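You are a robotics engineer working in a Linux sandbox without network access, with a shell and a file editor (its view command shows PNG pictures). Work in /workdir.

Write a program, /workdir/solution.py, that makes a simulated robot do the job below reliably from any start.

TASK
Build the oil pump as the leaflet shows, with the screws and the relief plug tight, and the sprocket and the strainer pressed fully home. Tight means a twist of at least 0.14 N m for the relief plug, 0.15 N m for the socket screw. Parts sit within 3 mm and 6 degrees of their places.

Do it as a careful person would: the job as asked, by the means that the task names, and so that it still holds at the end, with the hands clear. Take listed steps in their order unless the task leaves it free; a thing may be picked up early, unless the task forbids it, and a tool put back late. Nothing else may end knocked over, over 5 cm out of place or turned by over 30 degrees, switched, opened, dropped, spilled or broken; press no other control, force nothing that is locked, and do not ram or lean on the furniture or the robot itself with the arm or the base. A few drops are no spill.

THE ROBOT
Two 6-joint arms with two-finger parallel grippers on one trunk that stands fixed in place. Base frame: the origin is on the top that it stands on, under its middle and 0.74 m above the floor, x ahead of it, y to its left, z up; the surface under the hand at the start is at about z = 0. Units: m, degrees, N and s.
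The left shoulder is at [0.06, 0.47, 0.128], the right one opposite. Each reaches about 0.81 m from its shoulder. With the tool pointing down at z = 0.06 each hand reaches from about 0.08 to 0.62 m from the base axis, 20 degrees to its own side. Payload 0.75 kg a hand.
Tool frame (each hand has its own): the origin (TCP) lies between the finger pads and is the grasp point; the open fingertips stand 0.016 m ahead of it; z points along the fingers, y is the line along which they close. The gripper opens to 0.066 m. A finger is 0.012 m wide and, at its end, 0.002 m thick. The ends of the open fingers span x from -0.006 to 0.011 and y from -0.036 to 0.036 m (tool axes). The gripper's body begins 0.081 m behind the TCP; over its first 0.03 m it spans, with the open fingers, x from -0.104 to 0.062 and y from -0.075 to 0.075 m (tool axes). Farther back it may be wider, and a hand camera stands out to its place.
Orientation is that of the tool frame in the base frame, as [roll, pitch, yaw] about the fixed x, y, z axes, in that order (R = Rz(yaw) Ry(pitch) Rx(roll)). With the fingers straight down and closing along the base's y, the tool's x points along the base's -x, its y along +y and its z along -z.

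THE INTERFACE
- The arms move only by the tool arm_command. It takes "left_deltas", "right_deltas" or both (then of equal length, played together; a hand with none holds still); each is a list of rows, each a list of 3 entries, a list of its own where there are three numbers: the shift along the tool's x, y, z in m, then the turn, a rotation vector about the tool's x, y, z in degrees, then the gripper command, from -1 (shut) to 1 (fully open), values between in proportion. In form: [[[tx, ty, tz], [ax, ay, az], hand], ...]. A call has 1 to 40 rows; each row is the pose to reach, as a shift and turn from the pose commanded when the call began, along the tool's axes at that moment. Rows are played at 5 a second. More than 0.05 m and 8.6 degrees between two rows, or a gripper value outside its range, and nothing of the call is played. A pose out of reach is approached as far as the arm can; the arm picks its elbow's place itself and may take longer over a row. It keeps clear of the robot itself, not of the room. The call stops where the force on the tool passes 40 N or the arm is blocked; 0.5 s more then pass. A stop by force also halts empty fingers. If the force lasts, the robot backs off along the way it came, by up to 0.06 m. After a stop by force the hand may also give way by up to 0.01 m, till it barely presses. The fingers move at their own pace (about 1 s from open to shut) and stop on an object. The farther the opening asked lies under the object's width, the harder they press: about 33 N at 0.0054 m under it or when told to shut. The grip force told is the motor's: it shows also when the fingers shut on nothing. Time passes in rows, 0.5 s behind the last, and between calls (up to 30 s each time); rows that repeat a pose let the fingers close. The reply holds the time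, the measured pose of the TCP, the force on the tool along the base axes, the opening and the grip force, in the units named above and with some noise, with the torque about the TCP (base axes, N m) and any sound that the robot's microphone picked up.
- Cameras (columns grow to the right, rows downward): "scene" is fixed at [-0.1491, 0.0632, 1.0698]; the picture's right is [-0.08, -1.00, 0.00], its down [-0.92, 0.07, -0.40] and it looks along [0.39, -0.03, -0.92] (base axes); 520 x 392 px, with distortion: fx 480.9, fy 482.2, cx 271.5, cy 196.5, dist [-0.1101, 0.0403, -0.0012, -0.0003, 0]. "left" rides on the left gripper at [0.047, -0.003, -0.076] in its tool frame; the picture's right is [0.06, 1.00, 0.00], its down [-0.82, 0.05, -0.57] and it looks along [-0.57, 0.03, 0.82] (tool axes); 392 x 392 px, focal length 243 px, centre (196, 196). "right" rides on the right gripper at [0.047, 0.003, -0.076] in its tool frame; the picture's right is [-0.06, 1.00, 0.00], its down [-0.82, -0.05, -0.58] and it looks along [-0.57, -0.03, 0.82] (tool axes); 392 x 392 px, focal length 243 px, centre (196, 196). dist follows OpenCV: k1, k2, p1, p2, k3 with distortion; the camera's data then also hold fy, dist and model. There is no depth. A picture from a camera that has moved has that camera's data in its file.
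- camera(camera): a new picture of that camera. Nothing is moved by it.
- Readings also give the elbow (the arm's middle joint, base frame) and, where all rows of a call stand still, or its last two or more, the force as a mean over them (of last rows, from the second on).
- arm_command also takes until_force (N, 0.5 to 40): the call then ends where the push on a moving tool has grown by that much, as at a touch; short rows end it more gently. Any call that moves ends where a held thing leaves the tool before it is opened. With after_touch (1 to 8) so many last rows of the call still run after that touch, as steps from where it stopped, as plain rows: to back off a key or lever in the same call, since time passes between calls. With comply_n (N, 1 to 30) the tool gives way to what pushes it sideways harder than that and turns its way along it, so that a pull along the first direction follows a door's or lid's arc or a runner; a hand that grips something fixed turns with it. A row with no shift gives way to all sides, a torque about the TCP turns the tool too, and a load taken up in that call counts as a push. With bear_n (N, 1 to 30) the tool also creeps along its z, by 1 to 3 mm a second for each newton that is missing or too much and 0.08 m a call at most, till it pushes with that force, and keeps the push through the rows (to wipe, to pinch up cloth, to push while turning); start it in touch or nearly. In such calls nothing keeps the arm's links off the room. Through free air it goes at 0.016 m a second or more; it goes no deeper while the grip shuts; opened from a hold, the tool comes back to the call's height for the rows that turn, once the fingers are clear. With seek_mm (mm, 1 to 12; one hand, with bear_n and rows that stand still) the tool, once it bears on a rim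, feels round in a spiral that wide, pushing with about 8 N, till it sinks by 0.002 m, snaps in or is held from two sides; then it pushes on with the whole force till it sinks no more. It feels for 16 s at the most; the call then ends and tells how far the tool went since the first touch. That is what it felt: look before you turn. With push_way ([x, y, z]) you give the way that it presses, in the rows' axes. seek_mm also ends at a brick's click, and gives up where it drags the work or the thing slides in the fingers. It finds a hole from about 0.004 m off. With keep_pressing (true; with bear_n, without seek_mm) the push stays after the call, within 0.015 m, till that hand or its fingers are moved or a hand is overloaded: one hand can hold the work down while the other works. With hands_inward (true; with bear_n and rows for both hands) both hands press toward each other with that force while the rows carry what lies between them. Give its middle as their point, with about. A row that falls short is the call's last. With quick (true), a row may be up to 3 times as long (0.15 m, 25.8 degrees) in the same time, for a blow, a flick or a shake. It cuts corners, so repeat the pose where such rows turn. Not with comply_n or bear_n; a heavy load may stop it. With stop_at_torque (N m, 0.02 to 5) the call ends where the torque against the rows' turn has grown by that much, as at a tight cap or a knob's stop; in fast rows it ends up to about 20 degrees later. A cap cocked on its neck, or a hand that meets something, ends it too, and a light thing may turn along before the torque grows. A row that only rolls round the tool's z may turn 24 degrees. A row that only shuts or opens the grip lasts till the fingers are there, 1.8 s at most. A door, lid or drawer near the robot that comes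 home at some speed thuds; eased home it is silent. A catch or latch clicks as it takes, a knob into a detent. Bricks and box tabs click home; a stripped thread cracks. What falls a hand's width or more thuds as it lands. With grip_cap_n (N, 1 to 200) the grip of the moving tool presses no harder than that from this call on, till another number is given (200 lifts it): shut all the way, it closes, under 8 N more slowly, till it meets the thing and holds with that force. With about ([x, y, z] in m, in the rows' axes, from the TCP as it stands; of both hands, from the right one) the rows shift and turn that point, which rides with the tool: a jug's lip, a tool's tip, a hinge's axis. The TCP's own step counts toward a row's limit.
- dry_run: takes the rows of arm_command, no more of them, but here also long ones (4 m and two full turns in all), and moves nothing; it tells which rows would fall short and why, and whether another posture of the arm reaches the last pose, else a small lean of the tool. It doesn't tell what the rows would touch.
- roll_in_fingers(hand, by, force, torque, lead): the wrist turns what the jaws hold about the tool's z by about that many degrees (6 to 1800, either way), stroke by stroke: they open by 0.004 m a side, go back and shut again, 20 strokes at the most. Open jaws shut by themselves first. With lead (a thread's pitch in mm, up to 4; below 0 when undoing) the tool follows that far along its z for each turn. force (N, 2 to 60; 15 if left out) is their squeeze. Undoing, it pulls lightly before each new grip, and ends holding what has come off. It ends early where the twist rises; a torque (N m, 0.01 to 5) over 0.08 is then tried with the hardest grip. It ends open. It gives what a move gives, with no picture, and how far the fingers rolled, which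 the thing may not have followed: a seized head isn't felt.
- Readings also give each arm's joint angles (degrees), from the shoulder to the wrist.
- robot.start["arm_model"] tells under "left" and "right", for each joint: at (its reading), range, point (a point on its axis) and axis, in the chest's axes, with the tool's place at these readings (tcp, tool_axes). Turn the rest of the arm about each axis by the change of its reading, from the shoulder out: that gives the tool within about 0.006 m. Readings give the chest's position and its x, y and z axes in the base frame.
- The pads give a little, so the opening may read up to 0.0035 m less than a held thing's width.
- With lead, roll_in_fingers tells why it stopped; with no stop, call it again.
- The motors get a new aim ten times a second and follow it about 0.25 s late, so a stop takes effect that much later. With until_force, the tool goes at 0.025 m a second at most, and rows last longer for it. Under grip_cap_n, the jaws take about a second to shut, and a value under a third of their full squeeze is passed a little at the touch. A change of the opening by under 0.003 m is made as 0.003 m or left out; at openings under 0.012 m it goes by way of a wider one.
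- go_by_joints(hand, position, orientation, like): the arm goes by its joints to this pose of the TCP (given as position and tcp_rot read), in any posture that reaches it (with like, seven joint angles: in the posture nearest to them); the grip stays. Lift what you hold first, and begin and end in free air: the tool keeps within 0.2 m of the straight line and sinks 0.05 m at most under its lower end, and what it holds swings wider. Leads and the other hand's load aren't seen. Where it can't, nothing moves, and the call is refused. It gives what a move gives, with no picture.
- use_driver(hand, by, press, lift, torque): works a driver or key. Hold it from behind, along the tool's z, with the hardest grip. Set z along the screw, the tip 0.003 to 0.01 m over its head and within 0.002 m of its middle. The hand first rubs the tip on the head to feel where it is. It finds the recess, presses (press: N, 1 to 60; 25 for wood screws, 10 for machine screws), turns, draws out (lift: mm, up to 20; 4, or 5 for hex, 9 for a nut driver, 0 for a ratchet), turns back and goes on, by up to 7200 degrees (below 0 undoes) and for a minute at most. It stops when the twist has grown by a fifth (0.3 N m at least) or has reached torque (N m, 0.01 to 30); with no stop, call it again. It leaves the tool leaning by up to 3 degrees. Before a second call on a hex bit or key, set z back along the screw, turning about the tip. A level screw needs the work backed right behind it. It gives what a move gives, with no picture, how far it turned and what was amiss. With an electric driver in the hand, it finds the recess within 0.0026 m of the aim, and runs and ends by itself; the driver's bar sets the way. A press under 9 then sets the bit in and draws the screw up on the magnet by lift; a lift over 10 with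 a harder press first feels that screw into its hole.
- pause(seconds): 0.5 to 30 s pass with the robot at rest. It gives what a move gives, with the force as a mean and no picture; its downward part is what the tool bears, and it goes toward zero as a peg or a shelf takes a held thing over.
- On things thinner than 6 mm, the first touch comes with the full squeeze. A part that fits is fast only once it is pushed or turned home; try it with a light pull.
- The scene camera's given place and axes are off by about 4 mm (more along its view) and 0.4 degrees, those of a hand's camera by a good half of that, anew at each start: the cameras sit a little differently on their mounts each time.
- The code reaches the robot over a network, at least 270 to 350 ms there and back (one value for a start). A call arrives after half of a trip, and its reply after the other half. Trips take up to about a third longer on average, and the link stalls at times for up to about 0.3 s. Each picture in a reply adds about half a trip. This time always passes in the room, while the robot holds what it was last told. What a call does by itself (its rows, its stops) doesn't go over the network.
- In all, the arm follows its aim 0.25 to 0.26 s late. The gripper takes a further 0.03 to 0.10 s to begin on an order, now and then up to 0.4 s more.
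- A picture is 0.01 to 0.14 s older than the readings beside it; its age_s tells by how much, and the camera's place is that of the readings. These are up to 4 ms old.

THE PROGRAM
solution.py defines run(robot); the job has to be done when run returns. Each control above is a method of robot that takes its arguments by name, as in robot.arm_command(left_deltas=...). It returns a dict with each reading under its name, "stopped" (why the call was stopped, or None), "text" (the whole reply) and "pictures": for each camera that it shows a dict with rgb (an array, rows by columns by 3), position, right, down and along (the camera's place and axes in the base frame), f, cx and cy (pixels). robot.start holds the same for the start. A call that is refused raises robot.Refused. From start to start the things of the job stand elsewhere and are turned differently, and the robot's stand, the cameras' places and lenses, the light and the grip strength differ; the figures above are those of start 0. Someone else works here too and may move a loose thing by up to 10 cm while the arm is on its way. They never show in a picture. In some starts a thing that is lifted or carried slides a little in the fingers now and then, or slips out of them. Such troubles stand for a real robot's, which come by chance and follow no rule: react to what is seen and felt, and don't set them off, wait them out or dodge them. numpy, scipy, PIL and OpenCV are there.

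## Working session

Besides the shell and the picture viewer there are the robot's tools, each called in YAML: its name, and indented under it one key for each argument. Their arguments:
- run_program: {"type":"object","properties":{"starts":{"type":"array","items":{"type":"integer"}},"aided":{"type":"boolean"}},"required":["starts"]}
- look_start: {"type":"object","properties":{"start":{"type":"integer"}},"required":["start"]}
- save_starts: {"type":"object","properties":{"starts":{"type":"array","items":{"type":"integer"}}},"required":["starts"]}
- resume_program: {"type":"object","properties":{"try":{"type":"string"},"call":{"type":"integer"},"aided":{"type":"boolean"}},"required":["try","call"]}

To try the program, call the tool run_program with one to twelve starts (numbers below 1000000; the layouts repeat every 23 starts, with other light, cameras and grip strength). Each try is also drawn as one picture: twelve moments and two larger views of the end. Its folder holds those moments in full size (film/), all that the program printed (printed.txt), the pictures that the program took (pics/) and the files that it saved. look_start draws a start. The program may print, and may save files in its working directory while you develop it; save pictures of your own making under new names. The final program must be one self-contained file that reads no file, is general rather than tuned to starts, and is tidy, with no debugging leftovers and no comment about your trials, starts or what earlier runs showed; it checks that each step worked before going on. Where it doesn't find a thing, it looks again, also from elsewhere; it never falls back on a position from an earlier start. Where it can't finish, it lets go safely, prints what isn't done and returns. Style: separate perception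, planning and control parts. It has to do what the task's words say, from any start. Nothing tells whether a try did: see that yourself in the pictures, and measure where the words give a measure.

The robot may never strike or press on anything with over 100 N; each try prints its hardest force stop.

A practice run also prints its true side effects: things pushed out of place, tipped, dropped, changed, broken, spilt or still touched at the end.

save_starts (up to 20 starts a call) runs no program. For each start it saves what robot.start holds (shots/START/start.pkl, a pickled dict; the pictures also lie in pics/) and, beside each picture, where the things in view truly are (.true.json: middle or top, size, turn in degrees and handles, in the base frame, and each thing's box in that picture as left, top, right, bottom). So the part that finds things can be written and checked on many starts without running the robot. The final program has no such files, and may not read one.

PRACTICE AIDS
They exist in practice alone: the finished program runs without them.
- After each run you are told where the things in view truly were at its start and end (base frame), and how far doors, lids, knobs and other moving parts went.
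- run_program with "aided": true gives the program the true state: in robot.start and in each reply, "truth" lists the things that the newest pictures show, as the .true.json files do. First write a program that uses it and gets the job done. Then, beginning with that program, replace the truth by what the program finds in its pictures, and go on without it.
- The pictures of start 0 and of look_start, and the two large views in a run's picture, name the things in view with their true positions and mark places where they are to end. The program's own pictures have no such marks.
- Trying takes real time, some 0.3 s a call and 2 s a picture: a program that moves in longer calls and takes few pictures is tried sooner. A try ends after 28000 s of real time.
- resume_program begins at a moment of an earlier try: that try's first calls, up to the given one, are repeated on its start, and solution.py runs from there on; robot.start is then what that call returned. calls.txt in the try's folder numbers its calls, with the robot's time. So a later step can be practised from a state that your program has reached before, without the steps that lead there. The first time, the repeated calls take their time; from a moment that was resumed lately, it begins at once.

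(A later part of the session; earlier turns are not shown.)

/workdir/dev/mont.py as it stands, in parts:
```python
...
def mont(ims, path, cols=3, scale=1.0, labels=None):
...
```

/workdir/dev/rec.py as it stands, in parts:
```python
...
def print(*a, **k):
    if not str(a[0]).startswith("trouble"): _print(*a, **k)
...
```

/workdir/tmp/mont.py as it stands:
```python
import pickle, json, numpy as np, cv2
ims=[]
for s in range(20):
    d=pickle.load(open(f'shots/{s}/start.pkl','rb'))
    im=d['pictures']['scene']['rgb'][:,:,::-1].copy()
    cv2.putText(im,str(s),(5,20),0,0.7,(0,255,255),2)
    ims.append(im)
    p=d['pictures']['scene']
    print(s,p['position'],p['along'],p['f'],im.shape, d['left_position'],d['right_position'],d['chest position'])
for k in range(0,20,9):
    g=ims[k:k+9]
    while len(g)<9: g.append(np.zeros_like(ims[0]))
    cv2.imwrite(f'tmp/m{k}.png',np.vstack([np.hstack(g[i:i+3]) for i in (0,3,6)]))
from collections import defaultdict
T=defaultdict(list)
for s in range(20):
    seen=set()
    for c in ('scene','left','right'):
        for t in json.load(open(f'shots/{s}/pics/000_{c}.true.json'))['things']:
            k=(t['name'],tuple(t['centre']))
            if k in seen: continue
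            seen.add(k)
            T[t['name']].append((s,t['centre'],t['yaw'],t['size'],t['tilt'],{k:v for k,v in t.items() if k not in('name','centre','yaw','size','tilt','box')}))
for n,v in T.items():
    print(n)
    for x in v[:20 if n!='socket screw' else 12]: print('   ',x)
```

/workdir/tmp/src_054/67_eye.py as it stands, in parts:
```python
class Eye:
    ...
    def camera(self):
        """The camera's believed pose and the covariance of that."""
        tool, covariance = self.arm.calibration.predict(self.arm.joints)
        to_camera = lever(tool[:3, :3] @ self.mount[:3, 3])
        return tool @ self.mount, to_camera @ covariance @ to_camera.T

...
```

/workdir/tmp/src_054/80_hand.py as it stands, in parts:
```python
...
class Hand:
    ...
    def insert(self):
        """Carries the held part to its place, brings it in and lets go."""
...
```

```bash
cd /workdir && ls runs/055_start75/pics/*.png | xargs -n1 basename | tr '\n' ' '; echo; ls runs/055_start88/pics/*.png | xargs -n1 basename | head -60 | tr '\n' ' '; cat dev/mont.py; python - <<'E'
import sys; sys.path.insert(0,'dev')
from mont import *
import cv2,glob,os
fs=sorted(glob.glob('runs/055_start75/pics/*right.png'))[-26:]
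fs=fs[:10]+fs[-2:]
mont([cv2.imread(f)[...,::-1][:300,46:346] for f in fs],'tmp/a.png',4,1,[os.path.basename(f) for f in fs])
E
```

```text
000_left.png 000_right.png 000_scene.png 006_scene.png 010_left.png 012_left.png 015_left.png 017_left.png 020_left.png 022_left.png 027_right.png 030_right.png 032_right.png 035_right.png 037_right.png 040_right.png 044_left.png 047_left.png 057_left.png 060_left.png 069_left.png 071_left.png 074_left.png 083_left.png 085_left.png 098_left.png 115_left.png 123_left.png 125_left.png 135_left.png 137_left.png 147_left.png 152_left.png 154_left.png 162_left.png 164_left.png 178_left.png 181_left.png 192_left.png 194_left.png 205_left.png 208_left.png 230_left.png 233_left.png 247_right.png 249_right.png 258_right.png 260_right.png 278_right.png 282_left.png 295_left.png 297_left.png 305_left.png 307_left.png 315_left.png 319_right.png 321_right.png 328_right.png 330_right.png 339_right.png 341_right.png 345_right.png 347_right.png 350_right.png 352_right.png 361_right.png 363_right.png 366_right.png 368_right.png 372_right.png 374_right.png 382_right.png 384_right.png 388_right.png 390_right.png 393_left.png 395_left.png 409_right.png 411_right.png 414_right.png 417_right.png 420_right.png 422_right.png 
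000_left.png 000_right.png 000_scene.png 006_scene.png 010_left.png 012_left.png 015_left.png 017_left.png 020_left.png 022_left.png 027_right.png 030_right.png 032_right.png 035_right.png 037_right.png 040_right.png 044_left.png 047_left.png 057_left.png 060_left.png 088_left.png 092_left.png 101_left.png 104_left.png 114_left.png 117_left.png 129_left.png 155_left.png 168_left.png 170_left.png 182_left.png 199_left.png 203_left.png 215_left.png 217_left.png 229_left.png 231_left.png 237_left.png 252_left.png 266_left.png 278_left.png 281_left.png 293_left.png 295_left.png 302_left.png 305_left.png 316_left.png 332_left.png 335_left.png 347_left.png 349_left.png 356_left.png 358_left.png 369_left.png 377_left.png 380_left.png 393_left.png 395_left.png 402_left.png 404_left.png import cv2, numpy as np
def mont(ims, path, cols=3, scale=1.0, labels=None):
    out=[]
    for i,im in enumerate(ims):
        im=np.ascontiguousarray(im[:,:,::-1]) if im.ndim==3 else cv2.cvtColor(im,cv2.COLOR_GRAY2BGR)
        if scale!=1: im=cv2.resize(im,None,fx=scale,fy=scale,interpolation=cv2.INTER_CUBIC if scale>1 else cv2.INTER_AREA)
        cv2.putText(im,str(labels[i] if labels else i),(4,16),0,0.55,(0,255,255),1,cv2.LINE_AA)
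        out.append(im)
    H=max(o.shape[0] for o in out); W=max(o.shape[1] for o in out)
    out=[cv2.copyMakeBorder(o,0,H-o.shape[0],0,W-o.shape[1],cv2.BORDER_CONSTANT) for o in out]
    while len(out)%cols: out.append(np.zeros_like(out[0]))
    cv2.imwrite(path,np.vstack([np.hstack(out[i:i+cols]) for i in range(0,len(out),cols)]))
def plot(series, w=460, h=300, title=''):
    """series: list of (x,y) ; returns rgb"""
    im=np.full((h,w,3),255,np.uint8)
    X=np.concatenate([np.ravel(s[0]) for s in series]); Y=np.concatenate([np.ravel(s[1]) for s in series])
    x0,x1,y0,y1=X.min(),X.max()+1e-9,Y.min(),Y.max()+1e-9
    f=lambda x,y:(int(45+(x-x0)/(x1-x0)*(w-55)),int(h-20-(y-y0)/(y1-y0)*(h-45)))
    for k in np.linspace(0,1,5):
        y=y0+k*(y1-y0); cv2.line(im,f(x0,y),f(x1,y),(225,225,225)); cv2.putText(im,'%.2f'%y,(0,f(x0,y)[1]),0,0.38,(0,0,0),1,cv2.LINE_AA)
        x=x0+k*(x1-x0); cv2.putText(im,'%.1f'%x,(f(x,y0)[0]-18,h-4),0,0.38,(0,0,0),1,cv2.LINE_AA)
    C=[(200,0,0),(0,0,220),(0,150,0),(200,120,0),(150,0,150),(0,150,150),(0,0,0)]
    for i,(x,y) in enumerate(series):
        P=[f(a,b) for a,b in zip(x,y)]
        for a,b in zip(P,P[1:]): cv2.line(im,a,b,C[i%7],1,cv2.LINE_AA)
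        for a in P: cv2.circle(im,a,2,C[i%7],-1)
    cv2.putText(im,title,(60,14),0,0.45,(0,0,0),1,cv2.LINE_AA)
    return imxargs: basename: terminated by signal 13
```

View /workdir/tmp/a.png

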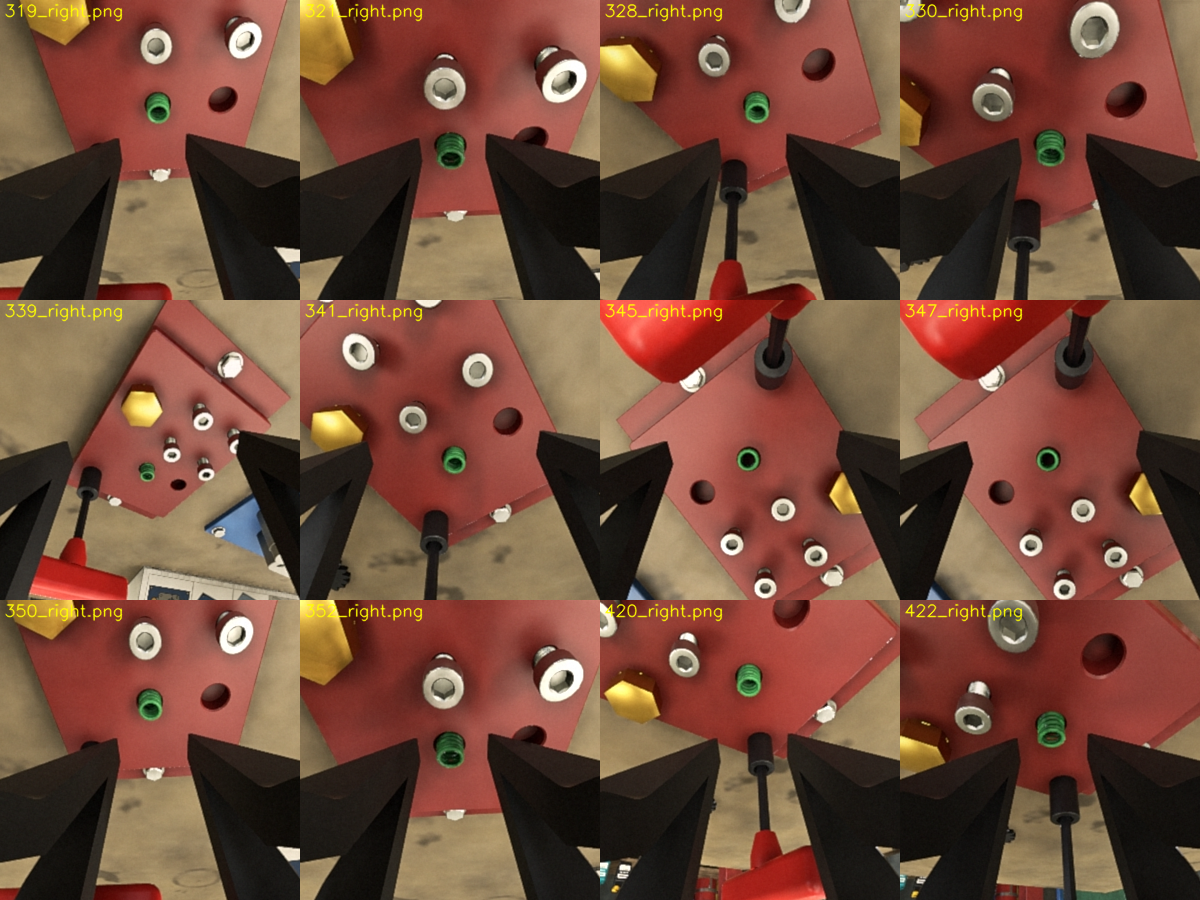

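```bash
cd /workdir && cat src/35_parts.py; grep -h "gripped relief spring" runs/05[12]*/log.txt runs/047*/log.txt | awk '{print $0}' | cut -c1-100 | head -40; sed -n 275,300p runs/055_start75/calls.txt | tr '\n' ';'
```

```text
# ---------------------------------------------------------------------------------------------------------
# The parts in the leaflet's order, and how each is held and fitted
# ---------------------------------------------------------------------------------------------------------

COVER_TOP, SHAFT_TOP, DOWEL_TOP = BODY_TOP + 9.2, 106.0, 65.3
SEATED, LOOSE, HELD, PLACED, STUCK = "in its seat", "upright on the bench", "held", "in its place", "stuck over its place"
LOST, ASTRAY = "out of sight", "lying any way"


@dataclass(eq=False)
class Part:
    """Heights are those of the part's foot over the bench; the hold is a point of the part, for the fingertips."""

    name: str
    shape: Shape
    seat: tuple               # its tray, and x, y, z and turn in that; None for a part that lies loose
    hold: tuple
    width: float              # between the fingers
    place: tuple              # x and y on the body
    mouths: tuple             # where it enters a hole or meets a pin, from the top down
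    let_go: float
    home: float
    pressed_at: tuple = None  # the opening of the fingers that press it home, and the height where they end
    push: float = 0.0         # N, for a press fit
    snaps: bool = False
    squeeze: float = 200.0    # N, at most
    grasp_period: float = 0   # the fingers close along its x, or multiples of this from it; 0 for any way
    period: float = 0         # the turns in which it fits; 0 for any
    symmetry: float = 0       # the turn after which it looks the same; 0 if it is round
    lead: float = 0.0         # of its thread
    turned_at: float = 0.0    # the height on it of the fingertips that turn it
    tight: float = 0.0        # N m
    rests: tuple = (0, 90)    # the tilts at which it may lie on a level place
    reversible: bool = False  # both of its ends are alike
    groove: float = 0.0       # the height of a groove, where only that tells its ends apart
    waists: tuple = ()        # the heights at which it may be taken to be stood up, the best first

    def __post_init__(self):
        self.where = SEATED if self.seat else LOOSE
        self.pose = self.information = None
        self.height = self.shape.corners()[:, 2].max()
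        self.sinks = self.pressed_at is not None and self.pressed_at[1] > self.home + self.height + 2
        self.middle = UP * self.height / 2
        self.waists = [UP * height for height in self.waists] or [self.middle]
        self.failed_holds = []


def list_parts():
    parts = [
        Part("idler pin", pin_shape(), ("left", 45, -25, 4), (0, 0, 29), 12, IDLER_AT, (POCKET_FLOOR,), 16, 14, (0, 51),
             reversible=True, waists=(18.5, 28, 9)),
        Part("drive gear", drive_gear_shape(), ("left", 45, 30, 4, -90), (0, 0, 72), 12, SHAFT_AT,
             (BODY_TOP - 13, POCKET_FLOOR), 16, 14, (0, SHAFT_TOP), symmetry=40, waists=(49, 62, 76)),
        Part("idler gear", idler_gear_shape(), None, (0, 0, 17), 36, IDLER_AT, (BODY_TOP,), 36.5, POCKET_FLOOR,
             (16, BODY_TOP), grasp_period=20, period=40, symmetry=40, reversible=True)]
    for number, (seat, place) in enumerate(zip((-48, -8), DOWELS_AT), 1):
        parts.append(Part(f"dowel {number}", dowel_shape(), ("left", seat, -30, 4), (0, 0, 17.5), 8, place,
                          (BODY_TOP,), 41.3, 41.3, (0, DOWEL_TOP), push=27, reversible=True))
    parts += [
        Part("relief piston", piston_shape(), ("right", 20, 36, 4), (0, 0, 17), 14, RELIEF_AT, (COLLAR_TOP,), 49, 14,
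             (0, COLLAR_TOP), rests=(0, 90, 180), groove=6.6),
        Part("relief spring", spring_shape(), ("right", 20, 0, 4), (0, 0, 16), 12, RELIEF_AT, (COLLAR_TOP,), 50, 36,
             (0, COLLAR_TOP), squeeze=10, reversible=True),
        Part("relief plug", plug_shape(), ("right", -30, -38, 9, -60), (0, 0, 11), 24, RELIEF_AT, (COLLAR_TOP,), 62, 58,
             grasp_period=60, symmetry=60, lead=1.35, turned_at=11, tight=0.14, rests=(0, 90, 47, 180), waists=(13,)),
        Part("cover", cover_shape(), None, (*SHAFT_AT, 14), 27.5, (0, 0), (SHAFT_TOP, DOWEL_TOP), BODY_TOP + 0.5,
             BODY_TOP, (16, BODY_TOP + 26.7), grasp_period=180, period=360, symmetry=360, rests=(0,))]
    for number, (seat, place) in enumerate(zip(((-48, 36), (-14, 36), (-48, 0), (-14, 0)), SCREWS_AT), 1):
        parts.append(Part(f"screw {number}", screw_shape(), ("right", *seat, 4), (0, 0, 21.5), 13, place,
                          (COVER_TOP, BODY_TOP), BODY_TOP - 2, 42, lead=1.25, turned_at=23.5, tight=0.15,
                          rests=(0, 81, 180), waists=(24,)))
    return parts + [
        Part("shaft seal", seal_shape(), None, (0, 0, 2.5), 24, SHAFT_AT, (SHAFT_TOP,), 79.4, 79.4, (16, 88.4), push=27,
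             reversible=True),
        Part("sprocket", sprocket_shape(), None, (0, 0, 8), 25.6, SHAFT_AT, (SHAFT_TOP,), 89.3, 89.3, (16, 107.3),
             push=35, snaps=True, symmetry=20, rests=(0, 180)),
        Part("strainer", strainer_shape(), ("left", -45, 30, 4), (0, 0, 69), 50, STRAINER_AT, (BODY_TOP,), 38, 38,
             (24, 118), push=35, snaps=True, rests=(0, 76, 180), waists=(74,))]


 220    438   gripped relief spring 11.5 moved [-1.06 -0.03 -0.03 -0.02 -0.19 -0.19]
 263    499   gripped relief spring 11.5 moved [-0.01 -0.09  0.1   0.01 -0.02  0.02]
 255    516   gripped relief spring 11.5 moved [-0.56  0.11 -0.09 -0.02 -0.18 -0.09]
 251    480   gripped relief spring 11.6 moved [-0.41 -0.46  0.42  0.04 -0.14 -0.27]
 420    618   gripped relief spring 11.4 moved [-0.1   0.35  0.12 -0.12 -0.01 -0.19]
 262    505   gripped relief spring 11.5 moved [ 0.21 -0.1   0.06  0.09 -0.   -0.01]
 263    517   gripped relief spring 11.5 moved [ 0.53  0.22  0.07 -0.03  0.03 -0.02]
 248    466   gripped relief spring 11.5 moved [ 0.51 -0.    0.18 -0.    0.09 -0.08]
 256    513   gripped relief spring 11.3 moved [ 0.26 -0.15  0.06  0.09  0.08  0.02]
 261    514   gripped relief spring 11.5 moved [ 0.15 -0.24  0.17  0.06  0.03 -0.03]
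 232    490   gripped relief spring 11.4 moved [-0.17  1.23  0.26 -0.26 -0.05  0.  ]
 237    438   gripped relief spring 11.4 moved [ 0.05 -0.1   0.19  0.04  0.01  0.19]
 341    657   gripped relief spring 11.4 moved [ 0.77 -0.82 -0.09  0.22  0.07  0.01]
 321    613   gripped relief spring 11.4 moved [ 0.03  0.1   0.1  -0.02 -0.   -0.  ]
 313    677   gripped relief spring 11.5 moved [ 0.41 -0.11  0.19  0.02  0.08 -0.27]
 272    519   gripped relief spring 11.6 moved [-0.12 -0.07  0.14 -0.   -0.03  0.09]
 299    618   gripped relief spring 11.3 moved [ 0.27 -0.25  0.15  0.06  0.05  0.01]
 296    602   gripped relief spring 11.6 moved [ 0.17 -0.11  0.16  0.01  0.03 -0.06]
 382    808   gripped relief spring 11.5 moved [ 0.02 -0.3  -0.02  0.13  0.02 -0.12]
 384    728   gripped relief spring 11.4 moved [-0.34 -0.09  0.09  0.01 -0.08  0.3 ]
 412    786   gripped relief spring 11.4 moved [-0.36  0.83 -0.63 -0.19  0.   -0.2 ]
 255    536   gripped relief spring 11.3 moved [ 0.76 -1.19  0.72  0.31 -0.08  0.02]
 330    706   gripped relief spring 11.6 moved [ 0.24  0.57  0.24 -0.12  0.01  0.03]
 251    497   gripped relief spring 11.5 moved [ 0.37 -0.35  0.22  0.07  0.01 -0.09]
 236    470   gripped relief spring 11.5 moved [ 0.24 -0.65  0.35  0.13  0.03 -0.04]
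 265    510   gripped relief spring 11.3 moved [ 0.47  0.98  0.01 -0.17  0.03 -0.04]
 321    608   gripped relief spring 11.4 moved [-0.19  0.62  0.26 -0.22 -0.07 -0.01]
 226    433   gripped relief spring 11.4 moved [ 0.15 -0.1   0.17 -0.    0.01 -0.01]
 261    504   gripped relief spring 11.5 moved [ 1.16  0.38 -0.18 -0.12  0.29 -0.17]
 283    550   gripped relief spring 11.5 moved [ 0.31 -1.02  0.14  0.24  0.15 -0.18]
 263    515   gripped relief spring 11.6 moved [-0.53 -0.37  0.25  0.04 -0.13 -0.17]
 264    529   gripped relief spring 11.3 moved [ 0.14  0.19  0.27 -0.05 -0.01 -0.46]
 247    504   gripped relief spring 11.5 moved [-0.28  0.18  0.48 -0.14 -0.05 -0.1 ]
 254    498   gripped relief spring 11.4 moved [-0.01  0.72  0.34 -0.24 -0.   -0.08]
275 545.4 s arm_command;276 545.7 s camera;277 548.4 s arm_command;278 548.6 s camera;279 550.9 s arm_command;280 553.3 s arm_command;281 554.3 s go_by_joints;282 555.8 s arm_command;283 559.9 s arm_command;284 563.3 s arm_command;285 563.6 s camera;286 566.3 s arm_command;287 566.6 s camera;288 568.8 s arm_command;289 570.5 s arm_command;290 573.1 s arm_command;291 574.1 s go_by_joints;292 575.5 s arm_command;293 579.6 s arm_command;294 583.6 s arm_command;295 583.9 s camera;296 589.4 s arm_command;297 589.7 s camera;298 597.1 s arm_command;299 601.3 s arm_command;300 601.6 s camera;
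```

```bash
cd /workdir && cat src/65_arm.py; cat dev/rec.py | head -120; cat dev/e1.py dev/e2.py dev/p.py
```

```text
class Trouble(Exception):
    """A step has gone wrong in a way that another try may mend."""


class Friction:
    """Learns how far each joint's aim has to lead it: for its sag, and for a dry friction that grows with its load."""

    def __init__(self):
        self.states = np.array([[0.0] * 6, [0, -0.165, -0.15, -0.55, -0.45, 0],
                                [0.11, 0.14, 0.12, 0.13, 0.17, 0.12], [0, 0.105, 0.1, 0.3, 0.3, 0]]).T
        self.covariance = np.tile(np.diag([0.06, 0.03, 0.08, 0.025]) ** 2, (6, 1, 1))

    @staticmethod
    def causes(loads, ways):
        return np.c_[np.ones(6), loads, ways * np.ones(6), ways * np.abs(loads)]

    def lead(self, loads, ways):
        return (self.states * self.causes(loads, ways)).sum(1)

    def expect_change(self, spread):
        self.covariance[:, 0, 0] += spread ** 2

    def learn(self, lead, loads, moved):
        """A joint that has come to rest in free air trails its aim by all of these."""
        self.expect_change(0.015)
        causes = self.causes(loads, np.sign(moved))
        for joint in np.flatnonzero(np.abs(moved) > 0.6):
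            h, P = causes[joint], self.covariance[joint]
            miss = lead[joint] - h @ self.states[joint]
            variance = h @ P @ h + max(0.17, abs(miss) / 2) ** 2
            self.states[joint] += P @ h * miss / variance
            self.covariance[joint] = P - np.outer(P @ h, h @ P) / variance


class Arm:
    """Moves one arm to true poses, against the friction and the softness of its joints."""

    FULL_OPENING = 66.0
    SHOULDER = 1
    SCATTER = np.array([0.1, 0.1, 0.12, 0.1, 0.1, 0.1])
    STIFFNESS = np.radians([70, 245, 280, 62, 110, 10])

    def __init__(self, robot, side):
        self.robot, self.side, start = robot, side, robot.start
        chest = pose(np.array(start["chest position"]) * 1000, nearest_rotation(np.array(start["chest axes"]).T))
        self.chain = Chain(start["arm_model"][side], chest)
        self.calibration, self.friction = Calibration(self.chain), Friction()
        self.sounds = []
        self.note(start)
        self.aim, self.asked_opening = self.joints, self.FULL_OPENING

    def note(self, reply):
        """Takes in the readings of a reply; the reading of the tool's pose sharpens those of the joints."""
        def reading(name):
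            return np.array(reply[f"{self.side}_{name}"], float)

        self.read = pose(reading("position") * 1000, from_angles(*reading("tcp_rot")))
        joints = reading("joint angles")[Chain.JOINTS]
        J, miss = self.chain.jacobian(joints), difference(self.read, self.chain.place(joints)[0])
        self.joints = joints + np.linalg.solve(J.T @ J + 0.5 * np.eye(6), J.T @ miss)
        self.opening = float(reading("opening")) * 1000
        self.force = reading("ft_force")  #DEV
        self.sounds.append(str(reply.get("heard", "")))
        self.twist, self.reply = -reading("torque") @ self.read[:3, 2], reply

    def has_heard(self, sound):
        return any(sound in heard for heard in self.sounds)

    def tool(self):
        return self.calibration.predict(self.joints)[0]

    def aim_for(self, joints, ways=0):
        return joints + self.friction.lead(self.chain.gravity_loads(joints), ways)

    def relax(self):
        """Sets the aim to where the joints are, so that the arm pushes on nothing."""
        self.aim = self.aim_for(self.joints)
        T = self.chain.place(self.aim)[0]
        try:
            self.note(self.robot.go_by_joints(hand=self.side, position=(T[:3, 3] / 1000).tolist(),
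                                              orientation=to_angles(T[:3, :3]).tolist(),
                                              like=np.insert(self.aim, 2, 0.0).tolist()))
        except self.robot.Refused:
            self.note(self.robot.pause(seconds=0.5))

    def command(self, steps, **options):
        """Plays rows, given as poses from the commanded one; a call that is cut short leaves the arm relaxed."""
        grip = 2 * self.asked_opening / self.FULL_OPENING - 1
        rows = [[(shift / 1000).tolist(), turn.tolist(), grip] for shift, turn in steps]
        self.note(self.robot.arm_command(**{self.side + "_deltas": rows}, **options))
        self.stop = self.reply["stopped"]
        if not self.stop and "out of reach" in self.reply["text"]:
            self.stop = "a pose is out of its reach"
        if not self.stop and "bear_n" not in options and np.abs(self.aim - self.joints).max() > 8:
            self.stop = "it is far from its aim"
        dev_command(self, options)  #DEV
        if self.stop:
            self.relax()
        return not self.stop

    def play(self, aims, **options):
        """Commands these joint angles, one set to a row."""
        while aims:
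            back, steps = inverse(self.chain.place(self.aim)[0]), []
            for aim in aims[:40]:
                step = back @ self.chain.place(aim)[0]
                if np.abs(aim - self.aim).sum() > 170 and np.linalg.norm(rotation_vector(step[:3, :3])) > 140:
                    break
                steps.append((step[:3, 3], rotation_vector(step[:3, :3])))
            self.aim, aims = aims[len(steps) - 1], aims[len(steps):]
            if not self.command(steps, **options):
                raise Trouble(f"the {self.side} arm was stopped: {self.stop}")

    def rows_to(self, last, aim, stride):
        """Even steps from one aim to another, none longer than the stride or than a row may turn."""
        count = 1
        while True:
            aims = np.linspace(last, aim, count + 1)
            poses = [self.chain.place(a)[0] for a in aims]
            steps = np.array([difference(b, a) for a, b in zip(poses, poses[1:])]).reshape(-1, 2, 3)
            over = max((np.linalg.norm(steps, axis=2) / (stride, 7.5)).max(), np.abs(aims[1] - aims[0]).max() / 12)
            if over <= 1:
                return list(aims[1:])
            count = int(np.ceil(count * over))

    def follow(self, *legs, stride=40.0, free=True, extra=0.0):
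        """Goes along legs, each a list of joint readings; it takes up the joints' slack first and rests after each."""
        aims, here = [self.aim], self.joints
        for leg in legs:
            for index, there in enumerate(leg):
                moved = there - here
                ways = np.clip(moved / 0.05, -1, 1)
                if index == 0 and np.abs(moved).max() > 1:
                    aims += self.rows_to(aims[-1], self.aim_for(here, ways), 40.0)
                aims += self.rows_to(aims[-1], self.aim_for(there, ways) + ways * extra, stride)
                here = there
            aims += aims[-1:] * 2
        self.play(aims[1:] + [self.aim_for(here)])
        if free:
            self.friction.learn(aims[-1] - self.joints, self.chain.gravity_loads(self.joints), moved)
            if np.abs(self.joints - here).max() > 1.2:
                log("    off its aim", self.joints - here)  #DEV
                self.relax()

    def admits(self, tool, opening):
        """Asks the robot whether it lets the fingers, so far open, come to a true pose and a little nearer its foot."""
        outward = (tool[:3, 3] - self.chain.points[1]) * (1, 1, 0)
        if np.linalg.norm(outward) > 230:
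            return True
        high = self.chain.reach(shifted(tool, 60 * UP + 40 * unit(outward)), ease=0)
        goal = None if high is None else self.calibration.joints_for(shifted(tool, -4 * unit(outward)), high)
        if goal is None:
            return False
        if abs(self.asked_opening - opening) > 1:
            self.grip(opening)
        back = inverse(self.chain.place(self.aim)[0])
        steps = [back @ self.chain.place(aim)[0] for aim in (*np.linspace(self.aim, high, 7)[1:], goal)]
        rows = [[(step[:3, 3] / 1000).tolist(), rotation_vector(step[:3, :3]).tolist(), 1] for step in steps]
        log("    dry", to_angles(tool[:3, :3]), self.robot.dry_run(**{self.side + "_deltas": rows})["text"][:110])  #DEV
        return f"{len(rows)} (row" not in self.robot.dry_run(**{self.side + "_deltas": rows})["text"]

    def straight(self, start, end, near):
        """Joint readings along a straight line between true poses, or None if it leaves the arm's reach."""
        path = []
        for T in between(start, end, int(np.linalg.norm(end[:3, 3] - start[:3, 3]) / 25) + 1):
            near = self.calibration.joints_for(T, near)
            if near is None:
                return None
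            path.append(near)
        return path

    def move(self, target, stride=12.0, free=True):
        """Goes straight to a true pose nearby."""
        path = self.straight(self.tool(), target, self.joints)
        if path is None:
            raise Trouble(f"the {self.side} arm can't reach")
        self.follow(path, stride=stride, free=free)

    def grip(self, opening, **options):
        self.asked_opening = min(opening, self.FULL_OPENING)
        self.play([self.aim] * 2, **options)

    def dip_way(self, point):
        """How a point of the tool moves for each mm that the shoulder alone raises it, and the turn for that."""
        motion = lever(self.tool()[:3, :3] @ point)[:3] @ self.chain.jacobian(self.joints)[:, self.SHOULDER]
        return motion / motion[2], np.eye(6)[self.SHOULDER] / motion[2]

    def dip(self, point, depth):
        """Lowers a point of the tool by the shoulder alone, which leaves no sideways scatter; a stop just ends it."""
        with contextlib.suppress(Trouble):
            self.follow([self.joints - depth * self.dip_way(point)[1]], stride=4.0, free=False)

    def correction(self, miss, point, tolerance):
        """The change of joints that best makes up for a miss at a point of the tool, moving few of them."""
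        J = lever(self.tool()[:3, :3] @ point) @ self.chain.jacobian(self.joints) / tolerance[:, None]
        miss, options = miss / tolerance, []
        for used in list(itertools.product((0, 1), repeat=6))[1:]:
            change = np.linalg.lstsq(J * used, miss, rcond=None)[0] * used
            options.append((np.sum((J @ change - miss) ** 2) + 0.5 * np.sum((J * self.SCATTER * used) ** 2), change))
        return min(options, key=lambda option: option[0])[1]

    def line_up(self, target, point, heights, sideways, turn=0.6, tries=8):
        """Brings a point of the tool to where a dip of the shoulder takes it to its place in the target pose.

        It ends between the two heights over that place, and gives the miss that is left.
        """
        tolerance, extra = np.array([sideways, sideways, 0.8, 0.6, 0.6, turn]), np.zeros(6)
        for attempt in range(tries + 1):
            tool, way = self.tool(), self.dip_way(point)[0]
            miss = np.r_[apply(target, point) - apply(tool, point), difference(target, tool)[3:]]
            inside = heights[0] <= -miss[2] <= heights[1]
            miss[:3] += way * (-miss[2] if inside else np.mean(heights))
            near = np.hypot(*miss[:2]) < sideways * (1 + 0.5 * attempt / tries)
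            if attempt == tries or (inside and near and (np.abs(miss[3:]) < 1.5 * tolerance[3:]).all()):
                log("    line_up", attempt, miss)  #DEV
                return np.linalg.norm(miss[:3])
            before, change = self.joints, self.correction(miss, point, tolerance)
            self.follow([before + change], free=False, extra=extra)
            DEV.setdefault('lu', []).append((self.side, attempt, before, change, extra, self.joints, miss))  #DEV
            short = np.abs(change) - (self.joints - before) * np.sign(change)
            extra = np.where(change == 0, extra, (extra + 0.5 * short.clip(-0.25, 0.25)).clip(-0.3, 0.6))

    def press(self, target, force, point):
        """Goes on to a true pose with a push straight down; each joint is led by as much as it will give."""
        goal = self.calibration.joints_for(target, self.joints)
        J = lever(target[:3, :3] @ point)[:3] @ self.chain.jacobian(goal)
        give = np.degrees(J.T @ (-force * UP)) / 1000 / self.STIFFNESS
        aim = self.aim_for(goal, 0.5 * np.clip((goal - self.joints) / 0.3, -1, 1)) + give
        self.play(self.rows_to(self.aim, aim, 5.0) + [aim] * 3)
        dev_press(self, give)  #DEV

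    def press_on(self, target, force, point):
        """Presses toward a true pose a few mm at a time, for as long as the tool gets on and nothing snaps."""
        while True:
            before = self.tool()[2, 3]
            left = max(0, before - 4 - target[2, 3])
            self.press(shifted(target, UP * left), force, point)
            if left == 0 or self.tool()[2, 3] > before - 2 or self.has_heard("snap"):
                return

    def sink(self, target):
        """Goes down to a true pose in short moves, for as long as the tool gets on."""
        while True:
            left = max(0, self.tool()[2, 3] - 13 - target[2, 3])
            self.move(shifted(target, UP * left), 4.0, free=False)
            if left == 0 or self.tool()[2, 3] > target[2, 3] + left + 6:
                return

    def ease(self):
        """Takes a push back by degrees."""
        self.play(self.rows_to(self.aim, self.aim_for(self.joints), 10.0))

    def bear(self, force, seek=None, turns=(0.0, 0.0)):
        """Pushes straight down, feeling round for a hole or turning about the upright if asked; then relaxes."""
        down = -self.tool()[2, :3]
        options = {"bear_n": force, **({"seek_mm": seek} if seek else {})}
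        if down[2] < 0.999:
            options["push_way"] = down.tolist()
        if self.command([(np.zeros(3), down * turn) for turn in turns], **options):
            self.relax()

    def roll(self, angle, step=22.0, **options):
        """Turns the wrist alone, clockwise as seen from behind; tells whether it went all the way."""
        count = int(np.ceil(abs(angle) / step))
        self.aim = self.aim + angle * self.chain.clockwise
        turns = np.r_[np.arange(1, count + 1), count] / count * angle
        return self.command([(np.zeros(3), UP * turn) for turn in turns], **options)


# ---- development harness ----
import pickle, time, os, sys, traceback
np.set_printoptions(precision=2, suppress=True, linewidth=190)
class Recorder:
    def __init__(s, robot):
        s.robot, s.start, s.Refused, s.log = robot, robot.start, robot.Refused, []
    def __getattr__(s, name):
        def call(**kw):
            try: r = getattr(s.robot, name)(**kw)
            except s.Refused as e:
                s.log.append((name, kw, ('refused', str(e)))); log('REFUSED', name, e); raise
            s.log.append((name, kw, r)); DEV['clock'] = r.get('clock', DEV['clock']); DEV['n'] += 1; return r
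        return call
    def save(s): pickle.dump((s.start, [(n, k, {a: b for a, b in r.items() if a != 'pictures' or k.get('camera') == 'scene'} if isinstance(r, dict) else r) for n, k, r in s.log]), open('rec.pkl', 'wb'))
LOG = []; DEV = dict(clock=0, n=0, rec=None)
def log(*a):
    with open('log.txt', 'a') as f: print(f"{DEV['n']:4d} {DEV['clock']:6.0f}", *[round(float(x), 2) if isinstance(x, (float, np.floating)) else x for x in a], file=f)
def sound(r): return ' '.join(l for l in r['text'].split('\n') if not l.startswith(('left_','right_','clock','chest','left joints allow','right joints allow')))[:400]
def dev_command(arm, options):
    s = sound(arm.reply)
    if s.startswith('stops so far'): s = ''
    if s.strip() or arm.stop: log('    !', arm.side, options, arm.stop, s)
TRUE = {'cover': 'pump cover', 'sprocket': 'chain sprocket', 'strainer': 'oil strainer'}
def true_name(n): return TRUE.get(n, 'socket screw' if n.startswith('screw') else 'dowel' if n.startswith('dowel') else n)
def truth_of(part, T):
    T = DEV.get('shift', np.eye(4)) @ T
    tr = [t for t in DEV['rec'].log[-1][2].get('truth', []) if t['name'] == true_name(part.name)]
    if not tr: return ''
    h = part.shape.corners()[:, 2].max(); c = apply(T, (0, 0, h / 2))
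    t = min(tr, key=lambda t: np.linalg.norm(np.array(t['centre']) * 1000 - c))
    return f"true-believed {np.array(t['centre']) * 1000 - c} yaw {t['yaw']} ({yaw_of(T):.1f}) tilt {t['tilt']} z {t['foot_top_z']}"
def dev_look(hand, fit, before, things, loose):
    a = hand.arm; held = [(hand.held.name, a.tool() @ hand.grasp)] if hand.held else []
    log(f'  look#{len(LOG)}', None if fit is None else (round(fit.share(), 2), fit.count()), difference(a.tool(), before), truth_of(hand.held, held[0][1]) if held else '')
    for p in loose:
        if fit: log('     ', p.name, round(fit.share(p), 2), fit.matched[p.name], difference(fit.pose_of(p), p.pose), 'z', fit.pose_of(p)[2, 3], truth_of(p, fit.pose_of(p)))
    LOG.append(('look', a.side, DEV['rec'].log[-1][2], hand.eye.camera()[0], hand.eye.mount, a.opening, [(t.name, fit.pose_of(t) if fit else t.pose) for t in things], held))
def dev_grasp(hand, fit, thing):
    log(f'  grasp#{len(LOG)}', round(fit.share(), 2), fit.count(), difference(fit.pose_of(thing), thing.pose))
    LOG.append(('grasp', hand.side, DEV['rec'].log[-1][2], hand.eye.mount, hand.eye.mount, hand.arm.opening, [], [(thing.name, fit.pose_of(thing))]))
def dev_scan(p, found, sought):
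    if sought or (found and found[0][0] > 0.45): log('  scan', p.name, [round(s, 2) for s, _ in found], found[0][1][:2, 3] if found else '', truth_of(p, found[0][1]) if found else '')
HUNTS = []
def dev_hunt(hand, part, search, rough, score, T):
    log('  HUNT', part.name, 'rough', rough[0], 'score', score, 'filled', search.filled(search.patch, T), 'at', apply(T, part.middle), 'tilt', tilt_of(T), truth_of(part, T))
    tr = [t for t in DEV['rec'].log[-1][2].get('truth', []) if t['name'] == true_name(part.name)]
    HUNTS.append(dict(name=part.name, pics=[(l[2]['pictures'][hand.side], l[3], l[4], l[5]) for l in LOG[-len(search.plain_views):]], things=[(t.name, t.pose) for t in search.things], rough=rough[1], T=T, truth=tr, shift=DEV.get('shift', np.eye(4))))
    pickle.dump(HUNTS, open('hunts.pkl', 'wb'))
def dev_down(hand, tool): log('  DOWN', difference(hand.arm.tool(), tool), 'F', hand.arm.force, 'open', hand.arm.opening)
def dev_lifted(hand):
    if DEV.get('drop'): DEV.pop('drop')(hand)
def dev_step(job, name, k): job.done = k + 1; checkpoint(job, name)
def dev_trouble(job, t): log('TROUBLE', str(t)[:160], [f.name for f in traceback.extract_tb(t.__traceback__)][1:])
def dev_depth(hand, tag, h):
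    log('  ' + tag, h, difference(hand.arm.tool() @ hand.grasp, hand.bench.place_of(hand.held, h, hand.plan.turn)), 'F', hand.arm.force, 'open', hand.arm.opening)
def dev_press(arm, give):
    J = arm.chain.jacobian(arm.joints); w = np.r_[np.degrees(arm.force) / 1000, arm.reply[arm.side + '_torque']]
    if 0: log('      tau', -J.T @ w, 'lag', arm.aim - arm.aim_for(arm.joints), 'give', give)
def dev_survey(job):
    tr = {t['name']: t for t in job.robot.start.get('truth', [])}; b = job.bench
    log('SURVEY', *[f"{difference(t.pose, b.body.pose)[[0, 1, 5]]}" for t in b.trays.values()], 'body', b.body.pose[:2, 3], round(yaw_of(b.body.pose), 2), [p.name for p in b.loose() if p.pose is None])
    if 'hex key' in tr: DEV['shift'] = flat_pose(*(np.array(tr['hex key']['centre'][:2]) * 1000 + [-52, 273])) @ inverse(b.body.pose)
def _module(): sys.modules.setdefault(__name__, type(sys)(__name__)).__dict__.update({k: v for k, v in globals().items() if isinstance(v, type)})
def _robots(job, r):
    job.robot = r
    if hasattr(job, 'overview'): job.overview.robot = r
    for h in job.hands: h.arm.robot = h.eye.robot = r
def checkpoint(job, name):
    r = job.robot; _robots(job, None); _module()
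    job.shift = DEV.get('shift', np.eye(4)); pickle.dump((job, DEV['n'], DEV['clock']), open(f"cp_{job.done:02d}.pkl", 'wb')); log('CHECKPOINT', job.done, name, 'call', DEV['n']); _robots(job, r)
def restore(robot, path):
    _module(); job, DEV['n'], DEV['clock'] = pickle.load(open(path, 'rb')); _robots(job, robot)
    fresh = {p.name: p for p in list_parts()}
    for p in job.bench.parts: p.__dict__.update({k: v for k, v in fresh[p.name].__dict__.items() if k not in ('pose', 'information', 'where', 'failed_holds') and (k not in p.__dict__ or k in Part.__dataclass_fields__)})
    job.bench.body.shape = body_shape(); job.bench.trays['left'].shape = tray_shape(55); job.bench.trays['right'].shape = tray_shape(56); job.bench.key.shape = key_shape(); job.bench.leaflet.shape = leaflet_shape(); job.bench.trunk.shape.plain = 0
    for h in job.hands: h.plan = getattr(h, 'plan', None)
    job.retrying = False
    pass; DEV['shift'] = getattr(job, 'shift', np.eye(4))
    for h in job.hands: h.arm.note(robot.pause(seconds=0.5)); h.arm.relax()
    return job
final_run = run
_print = print
def print(*a, **k):
    if not str(a[0]).startswith("trouble"): _print(*a, **k)
def run(robot):
    rec = DEV['rec'] = Recorder(robot)
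    try: experiment(rec)
    except Exception: print(traceback.format_exc()[-90:]); log(traceback.format_exc()[-1500:])
    finally:
        rec.save(); pickle.dump(DEV.get('lu'), open('lu.pkl', 'wb')); pickle.dump(LOG, open('log.pkl', 'wb'))
def experiment(robot): final_run(robot); log('END')
def experiment(robot):
    job = restore(robot, RESUME); all_steps = job.steps; first = job.done
    steps = all_steps()[first:LAST]
    for k, step in enumerate(steps, first):
        if not job.persist(*step[1:]): print('FAILED', step[0]); break
        dev_step(job, step[0], k)
    else: print('OK')
SEED=1; COUNT=3
```

```bash
cd /workdir && sed -n 34,135p runs/055_start88/calls.txt | awk '{printf "%s %s %s; ", $1,$2,substr($4,1,3)}'; python - <<'E'
import sys; sys.path.insert(0,'dev')
from mont import *
import cv2,glob,os
fs=[f'runs/055_start88/pics/{n:03d}_left.png' for n in (47,57,60,88,92,101,104,114,117,129,155,168)]
mont([cv2.imread(f)[...,::-1][:300,46:346] for f in fs],'tmp/a.png',4,1,[os.path.basename(f) for f in fs])
E
cat > solution.py <<'E'
def show(r):
    print(r.get('clock'), 'open', r.get('right_opening'), 'F', r.get('right_finger_force'), r.get('stopped'), [(t['name'],t['centre'],t['tilt'],t['foot_top_z']) for t in r.get('truth',[]) if 'spring' in t['name']])
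def run(robot):
    print(robot.start['text'][:1500]); show(robot.start)
    show(robot.camera(camera='right'))
    show(robot.pause(seconds=1))
    for cap in (10,10,6,14,20):
        show(robot.arm_command(right_deltas=[[[0,0,0],[0,0,0],-0.3]]*2))
        show(robot.arm_command(right_deltas=[[[0,0,0],[0,0,0],-1]]*2,grip_cap_n=cap))
        show(robot.pause(seconds=1))
        show(robot.camera(camera='right'))
E
```

```text
34 73.9 arm; 35 74.2 cam; 36 76.9 arm; 37 77.3 cam; 38 79.5 arm; 39 81.2 arm; 40 82.9 arm; 41 83.9 go_; 42 86.4 arm; 43 88.9 arm; 44 93.8 arm; 45 94.2 cam; 46 96.8 arm; 47 97.2 cam; 48 99.2 arm; 49 100.9 arm; 50 102.6 arm; 51 104.2 arm; 52 105.9 arm; 53 107.6 arm; 54 109.4 arm; 55 111.0 arm; 56 112.7 arm; 57 114.4 arm; 58 116.1 arm; 59 117.7 arm; 60 120.0 arm; 61 137.4 arm; 62 138.6 go_; 63 141.0 arm; 64 142.9 arm; 65 144.6 arm; 66 145.9 arm; 67 147.4 arm; 68 150.3 arm; 69 150.7 cam; 70 153.0 arm; 71 154.6 arm; 72 154.9 cam; 73 157.6 arm; 74 159.2 arm; 75 161.3 arm; 76 163.0 arm; 77 164.0 arm; 78 166.5 arm; 79 170.2 arm; 80 170.5 cam; 81 173.2 arm; 82 173.6 cam; 83 176.3 arm; 84 177.9 arm; 85 179.6 arm; 86 181.1 arm; 87 182.1 go_; 88 184.6 arm; 89 187.1 arm; 90 192.6 arm; 91 193.0 cam; 92 195.7 arm; 93 196.1 cam; 94 198.0 arm; 95 199.7 arm; 96 201.4 arm; 97 203.1 arm; 98 204.7 arm; 99 206.4 arm; 100 208.1 arm; 101 209.7 arm; 102 212.0 arm; 103 213.9 arm; 104 214.2 cam; 105 216.1 arm; 106 217.8 arm; 107 219.4 arm; 108 221.1 arm; 109 222.7 arm; 110 224.4 arm; 111 226.1 arm; 112 228.0 arm; 113 229.7 arm; 114 231.3 arm; 115 233.1 arm; 116 234.9 arm; 117 236.6 arm; 118 238.2 arm; 119 239.9 arm; 120 241.6 arm; 121 243.8 arm; 122 246.1 arm; 123 263.1 arm; 124 264.3 go_; 125 266.2 arm; 126 266.5 cam; 127 268.8 arm; 128 286.5 arm; 129 287.6 go_; 130 289.9 arm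; 131 291.6 arm; 132 293.2 arm; 133 294.5 arm; 134 295.5 go_; 135 299.6 arm; 
```

View /workdir/tmp/a.png

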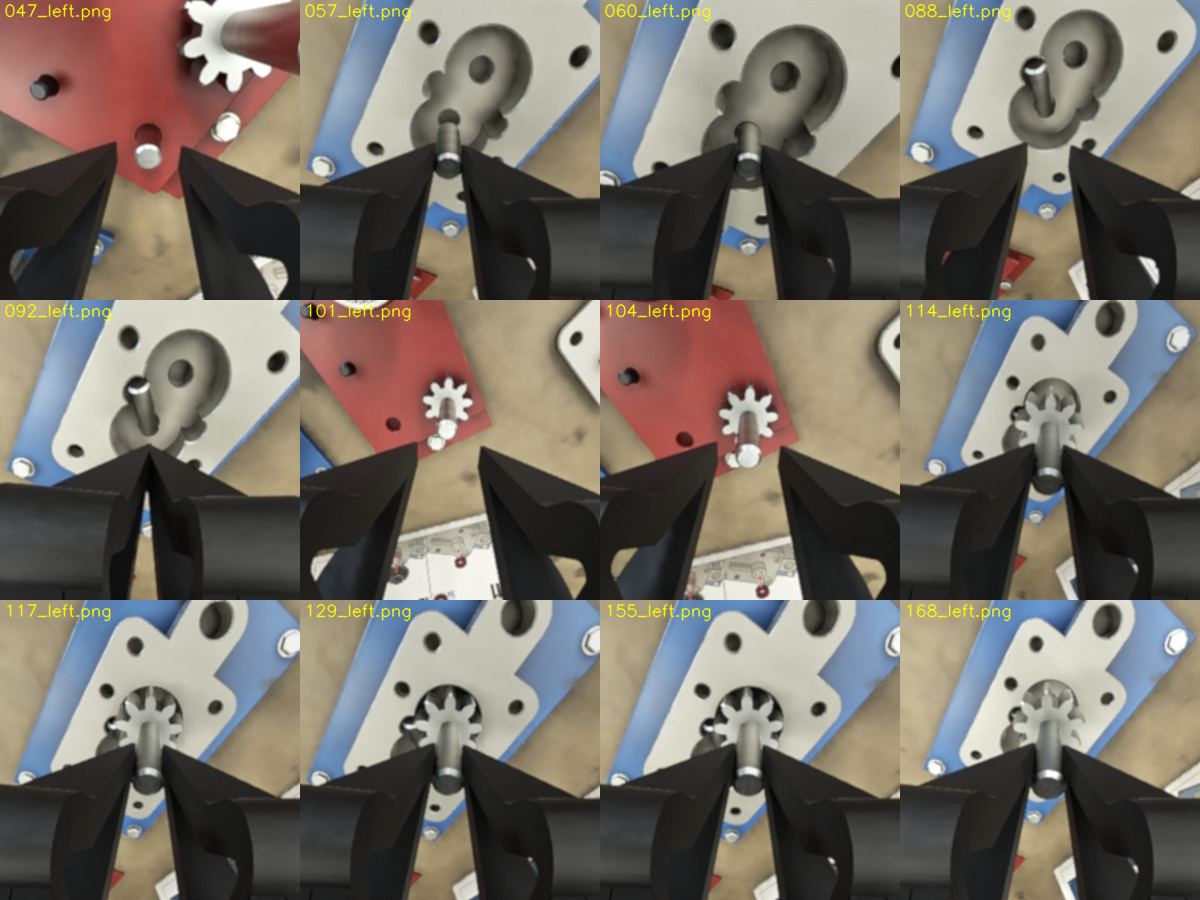

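resume_program:
  try: "055_start75"
  call: 280
  aided: true

```text
start 75: the program ran to its end; ended at 587 s after 22 calls; force stops 0; side effects: op spring is still touched; picture: runs/056_start75/film.png
truly, at the start (base frame, m): idler pin middle [0.3, 0.295, 0.023], turned -90.0 degrees; drive gear middle [0.3, 0.349, 0.05], turned -90.0 degrees; idler gear middle [0.189, 0.471, 0.012], turned -116.0 degrees; relief piston middle [0.275, -0.104, 0.015], turned -90.0 degrees; relief spring middle [0.275, -0.14, 0.015], turned -90.0 degrees; pump cover middle [0.294, 0.493, 0.014], turned -105.0 degrees; shaft seal middle [0.076, -0.243, 0.005], turned -107.0 degrees; relief plug middle [0.225, -0.178, 0.019], turned -90.0 degrees; chain sprocket middle [0.304, -0.313, 0.009], turned -113.0 degrees; oil strainer middle [0.21, 0.35, 0.044], turned -90.0 degrees; socket screw middle [0.207, -0.14, 0.018], turned -90.0 degrees; socket screw middle [0.207, -0.104, 0.018], turned -90.0 degrees; socket screw middle [0.241, -0.14, 0.018], turned -90.0 degrees; socket screw middle [0.241, -0.104, 0.018], turned -90.0 degrees; hex key middle [0.307, -0.178, 0.07], turned -90.0 degrees; leaflet middle [0.504, 0.2, 0.133], turned -78.0 degrees
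truly, at the end (base frame, m): drive gear middle [0.255, 0.111, 0.06], turned -119.0 degrees; idler gear middle [0.255, 0.079, 0.04], turned 138.0 degrees; relief spring middle [0.276, -0.14, 0.015], turned -97.0 degrees; pump cover middle [0.294, 0.493, 0.014], turned -105.0 degrees; shaft seal middle [0.076, -0.243, 0.005], turned -107.0 degrees; relief plug middle [0.225, -0.178, 0.019], turned -90.0 degrees; chain sprocket middle [0.304, -0.313, 0.009], turned -113.0 degrees; oil strainer middle [0.21, 0.35, 0.044], turned -90.0 degrees; socket screw middle [0.207, -0.14, 0.018], turned -90.0 degrees; socket screw middle [0.207, -0.104, 0.018], turned -90.0 degrees; socket screw middle [0.241, -0.14, 0.018], turned -90.0 degrees; socket screw middle [0.241, -0.104, 0.018], turned -90.0 degrees; hex key middle [0.307, -0.178, 0.07], turned -90.0 degrees; leaflet middle [0.504, 0.2, 0.133], turned -78.0 degrees
rot: [179.4, 14.8, -179.1]
right_ft_force: [-0.8, -0.2, -1.3]
right_mean force: [0.78, 1.9, -0.51]
right_torque: [0.25, 0.0, 0.02]
right_opening: 0.0
right_finger_force: 1.8
right_joint angles: [65.6, 12.7, 0.0, 113.8, -17.7, 47.9, 76.0]
right_elbow: [0.111, -0.3569, 0.4081]
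right joints allow a turn about the tool's z of: [100.0, -250.0]
chest position: [-0.0001, -0.0002, 0.1282]
chest axes: [[1.0, 0.0, 0.0], [0.0, 1.0, 0.0], [0.0, 0.0, 1.0]]
553.3 open 0.0 F 1.8 None [('relief spring', [0.276, -0.141, 0.015], 9, [0.004, 0.027])]
None open None F None None [('relief spring', [0.276, -0.141, 0.015], 9, [0.004, 0.027])]
555.5 open 0.0 F 1.3 None [('relief spring', [0.276, -0.141, 0.015], 9, [0.004, 0.027])]
557.0 open 0.0229 F 0.2 None [('relief spring', [0.275, -0.14, 0.015], 0, [0.004, 0.025])]
559.4 open 0.0 F 0.0 None [('relief spring', [0.276, -0.14, 0.015], 7, [0.004, 0.027])]
561.2 open 0.0 F 0.1 None [('relief spring', [0.276, -0.14, 0.015], 7, [0.004, 0.027])]
None open None F None None [('relief spring', [0.276, -0.14, 0.015], 7, [0.004, 0.027])]
563.4 open 0.0229 F 0.1 None [('relief spring', [0.275, -0.14, 0.015], 0, [0.004, 0.025])]
566.2 open 0.0 F 5.7 None [('relief spring', [0.276, -0.14, 0.015], 9, [0.004, 0.027])]
568.0 open 0.0 F 5.7 None [('relief spring', [0.276, -0.14, 0.015], 9, [0.004, 0.027])]
None open None F None None [('relief spring', [0.276, -0.14, 0.015], 9, [0.004, 0.027])]
570.2 open 0.0229 F 0.0 None [('relief spring', [0.275, -0.14, 0.015], 0, [0.004, 0.025])]
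572.6 open 0.0 F 18.5 None [('relief spring', [0.276, -0.14, 0.015], 9, [0.004, 0.027])]
574.4 open 0.0 F 18.2 None [('relief spring', [0.276, -0.14, 0.015], 9, [0.004, 0.027])]
None open None F None None [('relief spring', [0.276, -0.14, 0.015], 9, [0.004, 0.027])]
576.6 open 0.0229 F 0.1 None [('relief spring', [0.275, -0.14, 0.015], 0, [0.004, 0.025])]
578.8 open 0.0 F 5.6 None [('relief spring', [0.276, -0.14, 0.015], 7, [0.004, 0.027])]
580.6 open 0.0 F 5.4 None [('relief spring', [0.276, -0.14, 0.015], 8, [0.004, 0.027])]
None open None F None None [('relief spring', [0.276, -0.14, 0.015], 8, [0.004, 0.027])]
582.8 open 0.0229 F 0.0 None [('relief spring', [0.274, -0.14, 0.015], 0, [0.004, 0.025])]
584.6 open 0.0 F 13.9 None [('relief spring', [0.276, -0.14, 0.015], 8, [0.004, 0.027])]
586.4 open 0.0 F 13.6 None [('relief spring', [0.276, -0.14, 0.015], 8, [0.004, 0.027])]
None open None F None None [('relief spring', [0.276, -0.14, 0.015], 8, [0.004, 0.027])]
```

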